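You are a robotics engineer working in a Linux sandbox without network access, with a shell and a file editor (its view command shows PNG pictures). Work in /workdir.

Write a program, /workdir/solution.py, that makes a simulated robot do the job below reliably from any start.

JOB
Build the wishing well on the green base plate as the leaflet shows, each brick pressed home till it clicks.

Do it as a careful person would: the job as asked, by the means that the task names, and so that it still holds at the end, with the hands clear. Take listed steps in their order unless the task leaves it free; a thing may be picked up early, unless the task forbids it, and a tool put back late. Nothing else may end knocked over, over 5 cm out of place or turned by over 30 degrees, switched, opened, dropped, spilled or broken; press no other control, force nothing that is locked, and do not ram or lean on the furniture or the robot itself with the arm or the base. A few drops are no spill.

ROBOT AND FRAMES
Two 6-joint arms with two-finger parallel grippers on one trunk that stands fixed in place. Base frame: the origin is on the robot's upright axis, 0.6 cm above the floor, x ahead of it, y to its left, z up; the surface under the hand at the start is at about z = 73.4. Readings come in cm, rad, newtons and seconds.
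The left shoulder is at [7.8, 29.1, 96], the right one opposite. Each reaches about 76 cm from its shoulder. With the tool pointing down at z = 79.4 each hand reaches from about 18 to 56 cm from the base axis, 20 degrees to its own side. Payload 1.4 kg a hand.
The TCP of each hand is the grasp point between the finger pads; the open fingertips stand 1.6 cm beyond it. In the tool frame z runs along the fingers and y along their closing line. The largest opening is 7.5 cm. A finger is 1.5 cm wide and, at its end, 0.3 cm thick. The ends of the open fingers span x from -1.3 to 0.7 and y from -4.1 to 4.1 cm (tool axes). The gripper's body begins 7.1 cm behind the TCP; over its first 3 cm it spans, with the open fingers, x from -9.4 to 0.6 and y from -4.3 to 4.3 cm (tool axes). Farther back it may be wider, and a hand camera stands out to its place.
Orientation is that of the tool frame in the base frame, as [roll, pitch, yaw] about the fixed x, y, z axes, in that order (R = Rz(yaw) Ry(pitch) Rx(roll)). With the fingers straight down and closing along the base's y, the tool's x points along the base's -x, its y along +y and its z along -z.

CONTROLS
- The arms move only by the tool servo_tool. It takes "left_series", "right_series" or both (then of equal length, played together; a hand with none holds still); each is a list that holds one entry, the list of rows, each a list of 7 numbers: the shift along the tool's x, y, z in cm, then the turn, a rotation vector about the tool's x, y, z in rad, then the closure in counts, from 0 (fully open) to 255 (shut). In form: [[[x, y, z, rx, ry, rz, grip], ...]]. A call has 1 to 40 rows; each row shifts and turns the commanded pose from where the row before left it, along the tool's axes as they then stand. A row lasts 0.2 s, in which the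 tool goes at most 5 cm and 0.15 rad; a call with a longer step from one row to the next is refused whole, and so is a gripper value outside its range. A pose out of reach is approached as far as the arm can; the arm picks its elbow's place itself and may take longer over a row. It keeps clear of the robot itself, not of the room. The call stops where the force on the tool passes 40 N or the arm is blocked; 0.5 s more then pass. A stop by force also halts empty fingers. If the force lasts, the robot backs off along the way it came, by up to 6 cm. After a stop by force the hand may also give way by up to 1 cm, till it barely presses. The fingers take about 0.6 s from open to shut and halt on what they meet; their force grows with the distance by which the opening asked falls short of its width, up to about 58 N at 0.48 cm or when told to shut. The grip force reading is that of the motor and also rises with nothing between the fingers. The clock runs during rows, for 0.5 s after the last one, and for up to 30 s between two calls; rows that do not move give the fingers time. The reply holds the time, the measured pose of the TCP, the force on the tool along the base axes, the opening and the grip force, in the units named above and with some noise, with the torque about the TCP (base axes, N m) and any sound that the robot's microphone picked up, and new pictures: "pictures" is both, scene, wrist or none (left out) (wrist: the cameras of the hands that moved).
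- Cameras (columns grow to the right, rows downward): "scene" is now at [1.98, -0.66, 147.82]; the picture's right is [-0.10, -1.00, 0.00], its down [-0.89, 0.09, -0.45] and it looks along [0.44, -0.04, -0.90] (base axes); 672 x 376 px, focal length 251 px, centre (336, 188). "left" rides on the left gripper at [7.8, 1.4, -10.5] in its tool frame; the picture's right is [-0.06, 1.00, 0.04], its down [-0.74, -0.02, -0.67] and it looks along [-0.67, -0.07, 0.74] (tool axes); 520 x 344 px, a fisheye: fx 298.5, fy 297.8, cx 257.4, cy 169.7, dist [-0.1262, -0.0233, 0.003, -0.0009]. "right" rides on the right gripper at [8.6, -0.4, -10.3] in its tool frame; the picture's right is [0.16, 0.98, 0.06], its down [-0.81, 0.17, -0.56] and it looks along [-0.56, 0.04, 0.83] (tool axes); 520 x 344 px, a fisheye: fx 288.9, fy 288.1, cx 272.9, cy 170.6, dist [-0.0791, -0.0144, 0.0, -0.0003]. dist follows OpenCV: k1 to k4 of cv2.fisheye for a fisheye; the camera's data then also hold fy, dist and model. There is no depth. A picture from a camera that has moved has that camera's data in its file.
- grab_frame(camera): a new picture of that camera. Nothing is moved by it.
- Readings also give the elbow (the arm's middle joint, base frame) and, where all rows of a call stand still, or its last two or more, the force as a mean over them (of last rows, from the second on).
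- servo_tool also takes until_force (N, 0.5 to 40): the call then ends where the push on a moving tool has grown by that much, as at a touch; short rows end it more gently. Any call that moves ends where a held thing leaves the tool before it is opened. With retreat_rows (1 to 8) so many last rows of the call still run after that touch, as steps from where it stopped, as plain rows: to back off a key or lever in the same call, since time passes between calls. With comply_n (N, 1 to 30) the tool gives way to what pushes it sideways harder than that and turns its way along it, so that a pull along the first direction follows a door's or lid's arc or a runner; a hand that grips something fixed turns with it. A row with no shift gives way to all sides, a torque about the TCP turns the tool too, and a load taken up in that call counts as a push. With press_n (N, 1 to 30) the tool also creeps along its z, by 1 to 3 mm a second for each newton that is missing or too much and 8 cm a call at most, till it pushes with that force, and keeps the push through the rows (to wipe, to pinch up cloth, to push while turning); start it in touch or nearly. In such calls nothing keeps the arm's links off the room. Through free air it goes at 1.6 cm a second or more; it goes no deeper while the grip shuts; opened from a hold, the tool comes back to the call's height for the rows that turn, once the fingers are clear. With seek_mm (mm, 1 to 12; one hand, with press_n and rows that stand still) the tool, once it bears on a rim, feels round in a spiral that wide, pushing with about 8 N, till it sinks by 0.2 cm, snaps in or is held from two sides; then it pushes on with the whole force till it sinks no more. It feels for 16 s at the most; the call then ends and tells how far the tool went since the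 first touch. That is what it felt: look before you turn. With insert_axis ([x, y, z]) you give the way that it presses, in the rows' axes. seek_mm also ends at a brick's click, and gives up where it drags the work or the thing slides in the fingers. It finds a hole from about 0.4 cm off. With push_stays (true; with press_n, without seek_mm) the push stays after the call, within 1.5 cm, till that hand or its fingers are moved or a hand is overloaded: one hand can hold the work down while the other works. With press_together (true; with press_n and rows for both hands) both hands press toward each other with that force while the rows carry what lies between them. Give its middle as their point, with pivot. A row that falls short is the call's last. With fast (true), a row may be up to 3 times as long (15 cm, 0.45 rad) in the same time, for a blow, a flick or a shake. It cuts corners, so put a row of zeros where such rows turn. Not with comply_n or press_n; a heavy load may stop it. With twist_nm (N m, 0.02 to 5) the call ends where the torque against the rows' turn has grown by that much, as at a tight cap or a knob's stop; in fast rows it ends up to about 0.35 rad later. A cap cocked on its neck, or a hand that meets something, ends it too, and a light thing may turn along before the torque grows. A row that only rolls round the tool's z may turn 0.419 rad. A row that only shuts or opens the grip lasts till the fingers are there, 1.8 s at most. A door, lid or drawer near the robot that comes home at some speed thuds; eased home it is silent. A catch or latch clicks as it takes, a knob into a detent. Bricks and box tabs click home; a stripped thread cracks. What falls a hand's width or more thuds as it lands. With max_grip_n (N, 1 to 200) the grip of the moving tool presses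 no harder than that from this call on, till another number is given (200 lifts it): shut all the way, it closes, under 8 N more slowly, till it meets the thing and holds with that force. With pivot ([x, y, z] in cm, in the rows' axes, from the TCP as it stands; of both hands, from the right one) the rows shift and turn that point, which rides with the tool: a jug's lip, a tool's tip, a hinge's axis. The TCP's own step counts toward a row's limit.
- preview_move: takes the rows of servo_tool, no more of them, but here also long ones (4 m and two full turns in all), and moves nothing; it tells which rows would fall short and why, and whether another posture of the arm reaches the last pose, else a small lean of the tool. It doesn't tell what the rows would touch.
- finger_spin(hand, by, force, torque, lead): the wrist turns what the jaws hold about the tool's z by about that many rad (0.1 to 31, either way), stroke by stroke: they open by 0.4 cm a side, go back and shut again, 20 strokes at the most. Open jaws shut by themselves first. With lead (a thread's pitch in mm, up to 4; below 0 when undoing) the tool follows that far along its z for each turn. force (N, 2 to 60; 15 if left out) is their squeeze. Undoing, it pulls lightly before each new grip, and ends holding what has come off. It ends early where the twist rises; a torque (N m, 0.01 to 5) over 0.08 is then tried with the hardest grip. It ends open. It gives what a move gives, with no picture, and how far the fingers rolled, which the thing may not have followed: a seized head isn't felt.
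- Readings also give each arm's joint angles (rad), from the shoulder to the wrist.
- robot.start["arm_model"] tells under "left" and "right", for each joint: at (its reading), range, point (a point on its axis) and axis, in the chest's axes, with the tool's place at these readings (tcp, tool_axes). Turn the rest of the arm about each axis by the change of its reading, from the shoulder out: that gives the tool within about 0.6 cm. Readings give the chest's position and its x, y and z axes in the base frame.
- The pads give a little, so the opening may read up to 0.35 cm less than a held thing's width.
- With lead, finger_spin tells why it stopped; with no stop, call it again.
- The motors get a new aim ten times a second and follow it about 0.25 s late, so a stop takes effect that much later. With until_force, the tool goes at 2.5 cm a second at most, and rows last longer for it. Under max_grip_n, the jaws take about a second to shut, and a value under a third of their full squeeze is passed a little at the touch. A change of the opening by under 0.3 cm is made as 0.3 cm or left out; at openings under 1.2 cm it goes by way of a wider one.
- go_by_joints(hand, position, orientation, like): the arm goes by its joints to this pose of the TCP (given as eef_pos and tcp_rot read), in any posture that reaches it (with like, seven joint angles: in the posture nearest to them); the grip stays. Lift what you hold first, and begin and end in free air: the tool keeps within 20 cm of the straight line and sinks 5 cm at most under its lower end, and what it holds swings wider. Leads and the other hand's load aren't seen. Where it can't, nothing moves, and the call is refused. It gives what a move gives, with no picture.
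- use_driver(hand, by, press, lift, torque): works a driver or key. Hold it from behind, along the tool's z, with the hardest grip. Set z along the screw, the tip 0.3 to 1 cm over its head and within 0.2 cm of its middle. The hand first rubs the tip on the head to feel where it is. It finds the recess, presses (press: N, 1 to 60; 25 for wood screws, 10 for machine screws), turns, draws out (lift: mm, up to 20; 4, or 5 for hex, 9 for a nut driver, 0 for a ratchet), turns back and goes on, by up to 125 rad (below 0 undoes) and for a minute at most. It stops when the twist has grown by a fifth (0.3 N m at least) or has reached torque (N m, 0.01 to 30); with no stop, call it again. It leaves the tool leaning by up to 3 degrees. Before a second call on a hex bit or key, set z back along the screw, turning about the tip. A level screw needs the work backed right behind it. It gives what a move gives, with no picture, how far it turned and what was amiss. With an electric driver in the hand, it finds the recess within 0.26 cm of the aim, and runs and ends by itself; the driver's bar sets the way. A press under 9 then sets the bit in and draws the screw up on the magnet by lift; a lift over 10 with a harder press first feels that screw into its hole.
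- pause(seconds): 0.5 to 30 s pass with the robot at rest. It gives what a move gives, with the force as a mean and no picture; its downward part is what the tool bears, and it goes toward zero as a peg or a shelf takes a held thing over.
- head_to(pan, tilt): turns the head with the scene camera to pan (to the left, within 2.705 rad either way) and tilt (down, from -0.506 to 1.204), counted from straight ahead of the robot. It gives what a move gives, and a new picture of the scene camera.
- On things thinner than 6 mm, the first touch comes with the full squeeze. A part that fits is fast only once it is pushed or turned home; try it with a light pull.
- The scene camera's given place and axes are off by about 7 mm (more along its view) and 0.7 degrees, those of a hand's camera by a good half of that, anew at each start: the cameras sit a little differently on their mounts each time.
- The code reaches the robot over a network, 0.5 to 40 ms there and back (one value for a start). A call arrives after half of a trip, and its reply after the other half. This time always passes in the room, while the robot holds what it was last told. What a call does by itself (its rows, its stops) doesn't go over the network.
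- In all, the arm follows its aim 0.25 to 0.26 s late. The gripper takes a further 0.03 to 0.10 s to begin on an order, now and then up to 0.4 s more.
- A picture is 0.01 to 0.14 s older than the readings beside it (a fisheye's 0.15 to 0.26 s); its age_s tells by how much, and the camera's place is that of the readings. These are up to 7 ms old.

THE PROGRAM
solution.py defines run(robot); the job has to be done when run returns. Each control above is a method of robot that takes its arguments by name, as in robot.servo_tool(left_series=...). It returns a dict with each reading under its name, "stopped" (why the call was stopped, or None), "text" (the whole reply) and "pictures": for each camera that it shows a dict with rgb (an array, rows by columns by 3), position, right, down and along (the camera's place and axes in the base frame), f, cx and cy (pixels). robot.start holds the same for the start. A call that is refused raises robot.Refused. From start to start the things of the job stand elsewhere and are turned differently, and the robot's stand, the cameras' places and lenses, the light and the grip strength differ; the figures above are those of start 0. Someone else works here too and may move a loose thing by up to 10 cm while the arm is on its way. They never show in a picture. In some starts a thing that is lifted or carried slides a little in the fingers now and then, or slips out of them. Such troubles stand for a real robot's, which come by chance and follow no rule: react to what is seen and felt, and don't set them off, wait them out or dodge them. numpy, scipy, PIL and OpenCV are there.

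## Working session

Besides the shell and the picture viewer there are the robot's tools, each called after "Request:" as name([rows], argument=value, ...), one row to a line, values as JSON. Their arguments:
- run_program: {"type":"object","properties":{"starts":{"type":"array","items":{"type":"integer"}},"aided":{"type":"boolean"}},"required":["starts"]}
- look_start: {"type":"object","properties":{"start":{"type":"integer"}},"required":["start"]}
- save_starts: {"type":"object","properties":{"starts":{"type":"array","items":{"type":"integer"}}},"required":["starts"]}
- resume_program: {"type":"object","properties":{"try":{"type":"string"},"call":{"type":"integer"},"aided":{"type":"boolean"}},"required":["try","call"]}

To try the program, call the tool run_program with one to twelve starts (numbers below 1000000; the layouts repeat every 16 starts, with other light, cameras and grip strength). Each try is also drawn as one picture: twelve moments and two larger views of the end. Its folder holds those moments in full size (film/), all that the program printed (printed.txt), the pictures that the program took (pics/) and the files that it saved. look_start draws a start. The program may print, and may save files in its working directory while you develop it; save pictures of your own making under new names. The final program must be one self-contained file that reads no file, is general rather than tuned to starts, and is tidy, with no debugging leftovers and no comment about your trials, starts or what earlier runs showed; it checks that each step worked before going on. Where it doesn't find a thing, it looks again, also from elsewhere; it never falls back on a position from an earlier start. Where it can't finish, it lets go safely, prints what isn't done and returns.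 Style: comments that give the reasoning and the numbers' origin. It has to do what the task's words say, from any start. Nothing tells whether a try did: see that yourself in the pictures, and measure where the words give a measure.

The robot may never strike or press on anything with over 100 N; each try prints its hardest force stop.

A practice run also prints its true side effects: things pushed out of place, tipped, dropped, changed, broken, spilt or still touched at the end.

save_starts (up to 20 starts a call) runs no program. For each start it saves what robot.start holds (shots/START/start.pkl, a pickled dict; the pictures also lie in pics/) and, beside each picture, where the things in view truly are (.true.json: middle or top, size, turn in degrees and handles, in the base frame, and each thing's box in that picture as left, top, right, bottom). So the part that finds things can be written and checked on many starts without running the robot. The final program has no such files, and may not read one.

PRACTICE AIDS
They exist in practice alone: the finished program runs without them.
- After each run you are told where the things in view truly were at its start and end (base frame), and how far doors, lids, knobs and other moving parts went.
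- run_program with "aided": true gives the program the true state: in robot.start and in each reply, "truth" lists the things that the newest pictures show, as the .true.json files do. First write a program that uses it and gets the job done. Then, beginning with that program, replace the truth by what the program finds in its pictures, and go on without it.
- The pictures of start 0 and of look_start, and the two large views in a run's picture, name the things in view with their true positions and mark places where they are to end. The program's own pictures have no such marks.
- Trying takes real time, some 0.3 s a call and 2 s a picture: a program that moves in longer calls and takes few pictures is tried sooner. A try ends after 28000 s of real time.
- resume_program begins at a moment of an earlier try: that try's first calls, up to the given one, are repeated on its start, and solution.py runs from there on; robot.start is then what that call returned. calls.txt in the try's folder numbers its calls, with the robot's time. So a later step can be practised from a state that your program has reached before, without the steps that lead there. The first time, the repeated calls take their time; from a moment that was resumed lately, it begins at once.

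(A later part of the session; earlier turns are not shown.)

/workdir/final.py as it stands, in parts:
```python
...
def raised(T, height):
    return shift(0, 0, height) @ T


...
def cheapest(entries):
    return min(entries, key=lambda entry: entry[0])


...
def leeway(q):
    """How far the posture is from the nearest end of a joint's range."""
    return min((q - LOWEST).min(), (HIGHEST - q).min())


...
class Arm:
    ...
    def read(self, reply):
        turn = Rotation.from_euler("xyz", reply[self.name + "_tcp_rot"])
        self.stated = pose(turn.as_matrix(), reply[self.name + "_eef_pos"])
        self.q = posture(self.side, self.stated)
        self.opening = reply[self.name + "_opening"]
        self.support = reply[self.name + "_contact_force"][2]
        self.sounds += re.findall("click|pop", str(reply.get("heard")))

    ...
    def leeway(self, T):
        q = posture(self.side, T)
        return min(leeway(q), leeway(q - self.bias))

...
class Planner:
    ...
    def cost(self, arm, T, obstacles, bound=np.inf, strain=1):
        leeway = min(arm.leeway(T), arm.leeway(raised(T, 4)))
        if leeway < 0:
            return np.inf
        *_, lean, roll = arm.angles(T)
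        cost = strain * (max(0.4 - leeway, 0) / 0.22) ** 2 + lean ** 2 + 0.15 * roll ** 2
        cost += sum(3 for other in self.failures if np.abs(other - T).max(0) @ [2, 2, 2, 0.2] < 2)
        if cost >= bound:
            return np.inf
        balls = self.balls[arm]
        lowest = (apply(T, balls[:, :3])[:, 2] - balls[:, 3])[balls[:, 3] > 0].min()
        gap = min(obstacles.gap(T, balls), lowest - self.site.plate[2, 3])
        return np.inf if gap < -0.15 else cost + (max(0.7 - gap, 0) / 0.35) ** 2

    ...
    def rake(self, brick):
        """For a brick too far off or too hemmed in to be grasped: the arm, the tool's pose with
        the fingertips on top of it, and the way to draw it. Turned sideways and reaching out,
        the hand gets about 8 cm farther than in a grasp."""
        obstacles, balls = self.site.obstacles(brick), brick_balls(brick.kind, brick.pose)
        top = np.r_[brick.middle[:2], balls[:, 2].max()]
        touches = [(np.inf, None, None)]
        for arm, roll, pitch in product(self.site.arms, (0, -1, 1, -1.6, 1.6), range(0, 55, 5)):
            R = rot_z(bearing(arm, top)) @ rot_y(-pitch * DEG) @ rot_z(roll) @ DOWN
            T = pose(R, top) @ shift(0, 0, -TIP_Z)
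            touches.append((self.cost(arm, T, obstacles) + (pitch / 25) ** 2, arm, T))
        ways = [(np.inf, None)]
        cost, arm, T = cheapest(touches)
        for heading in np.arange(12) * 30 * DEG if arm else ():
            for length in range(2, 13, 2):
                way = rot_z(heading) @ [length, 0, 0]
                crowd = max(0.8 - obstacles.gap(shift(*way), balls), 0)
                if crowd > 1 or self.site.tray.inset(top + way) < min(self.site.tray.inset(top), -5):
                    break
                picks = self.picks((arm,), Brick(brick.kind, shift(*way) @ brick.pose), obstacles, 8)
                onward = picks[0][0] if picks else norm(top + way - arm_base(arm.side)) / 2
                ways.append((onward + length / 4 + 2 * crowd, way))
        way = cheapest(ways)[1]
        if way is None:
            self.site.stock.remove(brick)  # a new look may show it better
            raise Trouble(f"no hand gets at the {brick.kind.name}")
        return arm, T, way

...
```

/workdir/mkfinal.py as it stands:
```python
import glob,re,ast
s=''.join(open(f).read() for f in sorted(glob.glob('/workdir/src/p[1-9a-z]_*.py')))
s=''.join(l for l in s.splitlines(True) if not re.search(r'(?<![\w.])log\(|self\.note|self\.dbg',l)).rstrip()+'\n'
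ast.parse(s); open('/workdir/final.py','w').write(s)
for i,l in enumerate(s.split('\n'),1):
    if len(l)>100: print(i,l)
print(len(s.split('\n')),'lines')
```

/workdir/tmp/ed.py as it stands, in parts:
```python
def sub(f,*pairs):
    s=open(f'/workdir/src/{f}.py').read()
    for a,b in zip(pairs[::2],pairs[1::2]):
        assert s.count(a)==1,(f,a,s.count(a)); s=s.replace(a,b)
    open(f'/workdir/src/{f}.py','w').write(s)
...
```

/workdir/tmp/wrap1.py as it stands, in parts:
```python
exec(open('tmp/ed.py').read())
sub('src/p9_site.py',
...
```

```bash
cd /workdir && cat src/rec.py && cat tmp/seats.py && diff -r tmp/src_027 src | head -200
```

```text
# ---- development recorder (not part of the final program) ----
import pickle as _pk, time as _tm, traceback as _tb
np.set_printoptions(precision=2,suppress=True,linewidth=200)
_LOG=open('exp.txt','w'); _R=None
def log(*a): print('%3d'%(_R.n if _R else 0),*a,file=_LOG,flush=True)
def fmt(d): return '[%4.1f %4.1f %4.1f|%4.1f %4.1f %4.1f]'%(*d[:3]*10,*np.degrees(d[3:]))
class _Rec:
    def __init__(s, robot):
        s._r=robot; s.start=robot.start; s.Refused=robot.Refused; s.n=0; s.last=robot.start
        s.f=open('log.pkl','wb'); s.put('start',{},robot.start)
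    def put(s,name,k,o):
        o=dict(o); o['pictures']={c:{**p,'rgb':cv2.imencode('.png',np.asarray(p['rgb']))[1]} for c,p in (o.get('pictures') or {}).items()}
        _pk.dump((s.n,name,k,o),s.f); s.f.flush()
    def __getattr__(s,name):
        fn=getattr(s._r,name)
        def call(**k):
            o=fn(**k); s.n+=1; s.put(name,k,o); s.last=o
            x=[l for l in o['text'].split('\n') if l and not l.startswith(('left_','right_','chest','head','time_s','left joints','right joints','stops so'))]
            if x or o['stopped']: log('      !',o['stopped'] or '',' | '.join(x)[:300])
            return o
        return call
_ST=open('state.pkl','wb')
_look=Arm.look
def _look2(self):
    v=_look(self); S=globals().get('_S')
    if S: _pk.dump(dict(n=_R.n,arm=self.name,bias=self.bias,mount=self.mount,plate=S.plate,tray=S.tray and (S.tray.frame,S.tray.half),well=[(k.name,T) for k,T,_ in S.well],stock=[(b.kind.name,b.pose) for b in S.stock],load=self.load and (self.load.kind.name,self.load.pose)),_ST); _ST.flush()
    return v
Arm.look=_look2
_init=Site.__init__
def _init2(self,robot): globals()['_S']=self; _init(self,robot)
Site.__init__=_init2
import io as _io, base64 as _b64
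_KINDS={k.name:k for k in globals().values() if isinstance(k,Kind)}
class _P(_pk.Pickler):
    def persistent_id(s,o):
        if isinstance(o,Kind): return ('kind',o.name)
        if isinstance(o,_Rec): return ('robot',0)
        if isinstance(o,type) and globals().get(o.__name__) is o and o.__module__==__name__: return ('type',o.__name__)
        if isinstance(o,Lens): return ('lens',_pk.dumps({**o.__dict__,'tables':{}}))
class _U(_pk.Unpickler):
    def persistent_load(s,p):
        if p[0]=='lens':
            l=Lens.__new__(Lens); l.__dict__=_pk.loads(p[1]); return l
        return _KINDS[p[1]] if p[0]=='kind' else _R if p[0]=='robot' else globals()[p[1]]
_SN=open('snaps.pkl','wb')
_adv=Builder.advance
def _adv2(self):
    b=_io.BytesIO(); _P(b).dump(self); _pk.dump((_R.n,b.getvalue()),_SN); _SN.flush()
    if _R.n>_LIMIT: raise SystemExit
    return _adv(self)
Builder.advance=_adv2
_VERB=0; _RESUME=None; _LIMIT=1400; _DONE=set()
_run=run
def run(robot):
    global _R,_S
    _R=_Rec(robot); t=_tm.time()
    with suppress(SystemExit):
      if _RESUME:
        _R.n=_RESUME[0]; B=_U(_io.BytesIO(_b64.b64decode(_RESUME[1]))).load(); _S=B.site
        Site.get_bearings=Builder.take_stock=lambda self: None
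        B.build()
      else: _run(_R)
    log('END sim %.0f s cpu %.0f s real %.0f s'%(_R.last['time_s'],_tm.process_time(),_tm.time()-t))
import sys,glob,re
for run in sorted(sum([glob.glob('runs/'+a) for a in sys.argv[1:]],[])):
    out=''
    for l in open(run+'/exp.txt'):
        w=l.split()
        if len(w)<2: continue
        k=w[1]
        if k=='STEP': out+=' | '+w[3][:2]+('L' if '2x6' in l else 'S' if 'slope' in l else '')+':'
        elif k=='slide': out+='s'
        elif k=='press': out+='(%s%s)'%(w[2],'c'*l.count('click')+'p'*l.count('pop'))
        elif k=='check': out+='.'
        elif k=='REGRASP': out+='R'
        elif k=='TROUBLE': out+='T%s'%w[0]
        elif k=='set': out+='>'
        elif k=='raked': out+='~'
        elif k=='JAMMED': out+='J'
        elif k=='END': out+=' '+' '.join(w[2:6])
    print(run[5:],out)
diff -r tmp/src_027/p1_geometry.py src/p1_geometry.py
0a1,15
> """Builds the wishing well on the green base plate, in the leaflet's order.
> 
> The studs allow a miss of half a millimetre, and the arms' readings are off by ten times that.
> So the arms first calibrate themselves on the base plate, and each brick is then placed by
> pictures that show it and the well together, and at last by feel. For each brick:
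> 
> 1. find it in the hands' pictures, and plan a grasp that suits both it and its seat (it is set
>    down on the way, or raked nearer, where no single grasp does);
> 2. take it, and measure how it sits in the fingers;
> 3. lower it on to the studs, and slide it till they catch it;
> 4. press till it clicks, let go, and check in a picture that it is home.
> 
> A step that fails raises Trouble; the hands are then emptied and the brick is looked for anew.
> """
> 
92a108,120
> 
> 
> def ranked(entries):
>     """Tuples in the order of their first members."""
>     return sorted(entries, key=lambda entry: entry[0])
> 
> 
> def cheapest(entries):
>     return min(entries, key=lambda entry: entry[0])
> 
> 
> def best(entries):
>     return max(entries, key=lambda entry: entry[0])
diff -r tmp/src_027/p2_shapes.py src/p2_shapes.py
9c9
< WALL = 0.34
---
> WALL = 0.34  # a side's thickness: what is left between a stud and the grid
diff -r tmp/src_027/p3_vision.py src/p3_vision.py
327c327,328
<             free = cv2.resize(self.free * self.focus, field.shape[1::-1], interpolation=cv2.INTER_AREA)
---
>             free = cv2.resize(self.free * self.focus, field.shape[1::-1],
>                               interpolation=cv2.INTER_AREA)
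diff -r tmp/src_027/p5_survey.py src/p5_survey.py
25,26c25,26
<     """The pose, level with the frame, at which the base plate's border (which is never built
<     on) stands out best, and how well it does (0 to 1)."""
---
>     """How well (0 to 1) the base plate's border, which is never built on, stands out, and the
>     pose, level with the frame, at which it does so best."""
36,37c36,37
<         found.append((frame @ pose(rot_z(angle), (AHEAD[peak], ACROSS[peak], 0)), match[peak]))
<     return max(found, key=lambda entry: entry[1])
---
>         found.append((match[peak], frame @ pose(rot_z(angle), (AHEAD[peak], ACROSS[peak], 0))))
>     return best(found)
diff -r tmp/src_027/p7_find.py src/p7_find.py
43c43
<         return np.linalg.norm((first[:, None] - second)[..., :2], axis=-1).min() < 2.5
---
>         return np.linalg.norm((first[:, None] - second)[..., :2], axis=-1).min() < 2.85
127,130d126
< def best(entries):
<     return max(entries, key=lambda entry: entry[0])
< 
< 
153c149,150
<     return Brick(kind, view.camera @ T, match, (1 - lean) * gain * match ** 2 / (1 + height ** 2 / 4))
---
>     score = (1 - lean) * gain * match ** 2 / (1 + height ** 2 / 4)
>     return Brick(kind, view.camera @ T, match, score)
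diff -r tmp/src_027/p9_site.py src/p9_site.py
94c94
<             plate, match = green_square(view, frame)
---
>             match, plate = green_square(view, frame)
121c121
<             square = green_square(view, levelled(self.plate))[0]
---
>             square = green_square(view, levelled(self.plate))[1]
129,131c129,131
<         jumped = norm((plate - self.plate)[:2, 3]) > 0.8
<         log("   well sure %.2f jump %.1f" % (sure, norm((plate - self.plate)[:2, 3]))) if sure < 0.85 or jumped else None
<         if sure < (0.9 if jumped else 0.4 if self.vouched else 0.82):
---
>         jump = norm((plate - self.plate)[:2, 3])
>         log("   well sure %.2f jump %.1f" % (sure, jump)) if sure < 0.8 or jump > 0.8 else None
>         if sure < (0.9 if jump > 0.8 else 0.4 if self.vouched else 0.7 + 0.25 * jump):
249c249
<         return found
---
>         self.dbg = found
258,259c258,259
<             found = self.scan(self.gaze(arm, point, distance, yaw_of(self.tray.frame) + turn, -10))
<             log(" sweep", np.round(point), len(self.stock), [(b.middle.round(), round(b.match, 2), round(tilt_of(b.pose) / DEG)) for b in found if b.kind is self.astray])
---
>             self.scan(self.gaze(arm, point, distance, yaw_of(self.tray.frame) + turn, -10))
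>             log(" sweep", np.round(point), len(self.stock), [(b.middle.round(), round(b.match, 2), round(tilt_of(b.pose) / DEG)) for b in self.dbg if b.kind is self.astray])
diff -r tmp/src_027/pa_choose.py src/pa_choose.py
22,25d21
< def cheapest(entries):
<     return min(entries, key=lambda entry: entry[0])
< 
< 
111c107
<         return sorted(found, key=lambda entry: entry[0])
---
>         return ranked(found)
145c141
<         return sorted((entry for entry in found if entry[0] < bound), key=lambda entry: entry[0])
---
>         return ranked(entry for entry in found if entry[0] < bound)
155c151
<             for cost, B in sorted(ways, key=lambda entry: entry[0]):
---
>             for cost, B in ranked(ways):
diff -r tmp/src_027/pb_build.py src/pb_build.py
61,62c61,62
<         found = self.site.scan(arm.look(), brick.middle)
<         log("  hover", [(b.kind.name, round(b.match, 2), round(tilt_of(b.pose) / DEG), (b.middle - brick.middle).round(1)) for b in found])
---
>         self.site.scan(arm.look(), brick.middle)
>         log("  hover", [(b.kind.name, round(b.match, 2), round(tilt_of(b.pose) / DEG), (b.middle - brick.middle).round(1)) for b in self.site.dbg])
103,105c103,106
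<         for _ in range(3):
<             arm.settle(approach(brick, grasp))
<             miss = (arm.pose - approach(brick, grasp))[:3, 3]
---
>         T = approach(brick, grasp)
>         for _ in range(5):
>             arm.settle(T)
>             miss = (arm.pose - T)[:3, 3]
107a109
>         arm.play([arm.angles(T)])  # joints that are left wound up slip on as the fingers shut
159c161
<         for _, T in sorted(tries, key=lambda entry: -entry[0])[:2]:
---
>         for _, T in ranked(tries)[-2:]:
274c276
<         start, heard = arm.pose, len(arm.sounds)
---
>         self.dbg = start, heard = arm.pose, len(arm.sounds)
353c355
<         raw = miss[2]
---
>         self.dbg = miss[2]
355c357
<         log("   check", fmt(miss), "rawz %.1f" % (raw * 10), "m%.2f" % match, arm.sounds)
---
>         log("   check", fmt(miss), "rawz %.1f" % (self.dbg * 10), "m%.2f" % match, arm.sounds)
```

```bash
cd /workdir && sed -i "s#sub('src/\(p._[a-z]*\)\.py'#sub('\1'#" tmp/wrap1.py && python tmp/wrap1.py && python mkfinal.py && cat > tmp/lint.py <<'EOF'
import ast,sys,builtins,symtable,re
src=open(sys.argv[1]).read(); tree=ast.parse(src)
top=symtable.symtable(src,'f','exec')
glob={s.get_name() for s in top.get_symbols() if s.is_assigned() or s.is_imported() or s.is_namespace()}
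def walk(t,path):
    for s in t.get_symbols():
        n=s.get_name()
        if s.is_global() and s.is_referenced() and n not in glob and not hasattr(builtins,n): print('UNDEFINED',path,n)
    for c in t.get_children(): walk(c,path+'.'+c.get_name())
walk(top,'')
loads=[n.id for n in ast.walk(tree) if isinstance(n,ast.Name) and isinstance(n.ctx,ast.Load)]
attrs=[n.attr for n in ast.walk(tree) if isinstance(n,ast.Attribute) and isinstance(n.ctx,ast.Load)]
for g in sorted(glob):
    if g not in loads: print('unused global',g)
for f in ast.walk(tree):
    if isinstance(f,ast.FunctionDef):
        st={n.id for n in ast.walk(f) if isinstance(n,ast.Name) and isinstance(n.ctx,ast.Store)}|{a.arg for a in f.args.args}
        ld={n.id for n in ast.walk(f) if isinstance(n,ast.Name) and isinstance(n.ctx,ast.Load)}
        for n in st-ld-{'_','self'}: print('unused local',f.name,n)
        sh=(st&glob)
        if sh: print('shadows',f.name,sh)
    if isinstance(f,ast.ClassDef):
        for m in f.body:
            if isinstance(m,ast.FunctionDef) and m.name not in attrs and not m.name.startswith('__'): print('unused method',f.name,m.name)
stores={n.attr for n in ast.walk(tree) if isinstance(n,ast.Attribute) and isinstance(n.ctx,ast.Store)}
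print('unused attrs',stores-set(attrs))
meths={m.name for f in ast.walk(tree) if isinstance(f,ast.ClassDef) for m in f.body if isinstance(m,ast.FunctionDef)}
print('self attrs undefined',{n.attr for n in ast.walk(tree) if isinstance(n,ast.Attribute) and isinstance(n.value,ast.Name) and n.value.id in('self','site','arm','view','brick','kind','tray')}-stores-meths)
EOF
python tmp/lint.py final.py
```

```text
2211 lines
UNDEFINED .Brick.top self
unused global run
shadows finger_solid {'side'}
shadows finger_parts {'side'}
shadows arm_base {'side'}
shadows arm_points {'side'}
shadows tool_pose {'side'}
shadows posture {'side'}
shadows jacobian {'side'}
shadows cast {'side'}
shadows compare {'side'}
shadows __init__ {'side'}
shadows cost {'leeway'}
shadows endings {'seat'}
shadows direct {'seat'}
unused local rake cost
shadows face_plate {'seat'}
shadows neighbours {'seat'}
shadows measure {'seat'}
shadows at_rest {'seat'}
shadows slide {'seat'}
shadows berth {'seat'}
shadows tool_over {'seat'}
shadows bring_over {'seat'}
shadows feel_for_studs {'seat'}
shadows see_seat {'seat'}
shadows make_sure {'seat'}
shadows advance {'seat'}
shadows take_stock {'side'}
unused attrs set()
self attrs undefined set()
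```

```bash
cd /workdir && python - <<'EOF'
exec(open('tmp/ed.py').read())
import re
s=open('src/p2_shapes.py').read()
s=re.sub(r'\bseat\(', 'stud(', s)
s=s.replace('def stud(','def grid(').replace(', stud(',', grid(')
open('src/p2_shapes.py','w').write(s)
sub('pa_choose',
"""        leeway = min(arm.leeway(T), arm.leeway(raised(T, 4)))
        if leeway < 0:""","""        spare = min(arm.leeway(T), arm.leeway(raised(T, 4)))
        if spare < 0:""",
"max(0.4 - leeway, 0)","max(0.4 - spare, 0)",
"cost, arm, T = cheapest(touches)","_, arm, T = cheapest(touches)")
EOF
grep -n "grid(\|stud(" src/p*.py; grep -n "\bgrid\b" src/p*.py | head; python mkfinal.py; python tmp/lint.py final.py | grep -v "'side'"; sh mk.sh; export OMP_NUM_THREADS=1 OPENBLAS_NUM_THREADS=1; cat tmp/plan2.py; (timeout 500 python tmp/plan2.py 027_start36 027_start33 2>&1 | tail -30) & (timeout 500 python tmp/ld.py 027_start41 2>&1 | tail -12); wait
```

```text
src/p2_shapes.py:142:def grid(x, y, plates, turn=0.0):
src/p2_shapes.py:149:    (2, TILE, grid(0, 0, 1)),
src/p2_shapes.py:150:    (3, LONG, grid(0, 2, 1)), (3, LONG, grid(0, -2, 1)),
src/p2_shapes.py:151:    (4, GREY, grid(2, 0, 1)), (4, GREY, grid(-2, 0, 1)),
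src/p2_shapes.py:152:    (5, WHITE, grid(2, 0, 4)), (5, WHITE, grid(-2, 0, 4)),
src/p2_shapes.py:153:    (6, PINK, grid(2, 0, 7)), (6, PINK, grid(-2, 0, 7)),
src/p2_shapes.py:154:    (7, BEAM, grid(0, 0, 10)),
src/p2_shapes.py:155:    (8, PURPLE, grid(0, 0, 11)), (8, SLOPE, grid(2, 0, 11)), (8, SLOPE, grid(-2, 0, 11, np.pi)),
src/p2_shapes.py:156:    (9, SLOPE, grid(1, 0, 14)), (9, SLOPE, grid(-1, 0, 14, np.pi)),
src/p2_shapes.py:157:    (10, YELLOW, grid(0, 0, 17)),
src/p2_shapes.py:8:SEAM = 0.008  # each side stands back this far from the grid
src/p2_shapes.py:9:WALL = 0.34  # a side's thickness: what is left between a stud and the grid
src/p2_shapes.py:142:def grid(x, y, plates, turn=0.0):
src/p2_shapes.py:149:    (2, TILE, grid(0, 0, 1)),
src/p2_shapes.py:150:    (3, LONG, grid(0, 2, 1)), (3, LONG, grid(0, -2, 1)),
src/p2_shapes.py:151:    (4, GREY, grid(2, 0, 1)), (4, GREY, grid(-2, 0, 1)),
src/p2_shapes.py:152:    (5, WHITE, grid(2, 0, 4)), (5, WHITE, grid(-2, 0, 4)),
src/p2_shapes.py:153:    (6, PINK, grid(2, 0, 7)), (6, PINK, grid(-2, 0, 7)),
src/p2_shapes.py:154:    (7, BEAM, grid(0, 0, 10)),
src/p2_shapes.py:155:    (8, PURPLE, grid(0, 0, 11)), (8, SLOPE, grid(2, 0, 11)), (8, SLOPE, grid(-2, 0, 11, np.pi)),
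2211 lines
UNDEFINED .Brick.top self
unused global run
unused attrs set()
self attrs undefined set()
exec(open('src/dev.py').read()); useall()
log=lambda *a:print(*a,end=' ')
for run in sys.argv[1:]:
    t0=time.time(); B=snap(run); site=B.site
    pl=Planner(site); print(run,end=': '); pl.face_plate(); todo=list(LEAFLET)
    while todo:
        step,K,_=todo[0]; same=[e for e in todo if e[:2]==(step,K)]; bs=[b for b in site.stock if b.kind is K]; e=same[0]; txt=K.name.split()[0][:2]+':'
        for k in range(4 if bs else 0):
            try: m=pl.choose(bs,[e[2] for e in same])
            except Trouble: txt+='NOSEAT'; break
            if m.brick is None:
                try: a,Tt,way=pl.rake(bs[0])
                except Trouble: txt+='NONE'; site.stock.remove(bs[0]); break
                bs[0].pose=shift(*way)@bs[0].pose; txt+='RAKE%s%.0f%s>'%(a.name[0],np.degrees(np.arccos(-Tt[2,2])),way[:2].round()); continue
            txt+='%s%d%s'%(m.grasp.arm.name[0].upper(),m.grasp.tilt,'s%d'%m.grasp.skew if m.grasp.skew else '')
            if m.seat is not None: txt+='(%.0f)'%m.cost; site.stock.remove(m.brick); e=min(same,key=lambda e:norm(e[2][:3,3]-m.seat[:3,3])); break
            m.brick.pose=m.spot; txt+='>'
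        todo=[x for x in todo if x is not e]; site.well.append((K,e[2],len(site.well))); print(txt,end=' ')
    print('%.0fs'%(time.time()-t0))
027_start36: facing [55. 79.] bl:R25(11) gr:L10>R10(1) gr:R30>R15(1) gr:R10(2) gr:R0(5) wh:L10>R10(0) wh:L10>R20(1) pi:R20(0) pi:L10>R10(0) br:R10(6) pu:R25(6) pu:R20(1) pu:R20(1) pu:RAKEl25[-7.  4.]>R25(3) pu: ye:R15(0) 7s
027_start33: facing [48. 49.] bl:R0(6) gr:R10(1) gr:L20>R10(1) gr:R10(1) gr:R10(2) wh:R20(1) wh:R25(3) pi:R15(0) pi:R30>R10(0) br:R5(0) pu:L10>R10(0) pu:R10(0) pu:R10(0) pu:L10>R10(0) pu:L10>R15(0) ye:R15(0) 5s
start41 102 blue til 0.1] m0.60 1.15 [-0.0 -0.0 -0.0|-0.2  0.0  0.1] 0.54 [-3.6 -0.4  4.1|-0.5 22.5  2.4] 1.04 [ 0.0 -0.0 -0.1|-0.2 -0.0  0.0]
start41 632 purple s 0.4] m0.47 1.15 [ 0.5  0.1 -0.3|-0.6  1.1 -0.4] 1.07 [ 0.7  0.1  0.1|-0.5  3.7 -0.4] 1.06 [ 0.6  0.1  0.1|-0.5  3.7 -0.4]
start41 678 purple s 0.2] m0.27 1.15 [ 0.3  0.0 -0.3|-0.0 -0.6 -0.2] 1.09 [ 0.3  0.0 -0.3|-0.0 -1.0 -0.1] 1.07 [ 0.3  0.0 -0.4| 0.0 -1.1 -0.1]
027_start41 84 8 [0.27 0.35 0.48 0.68 0.86] 12s
```

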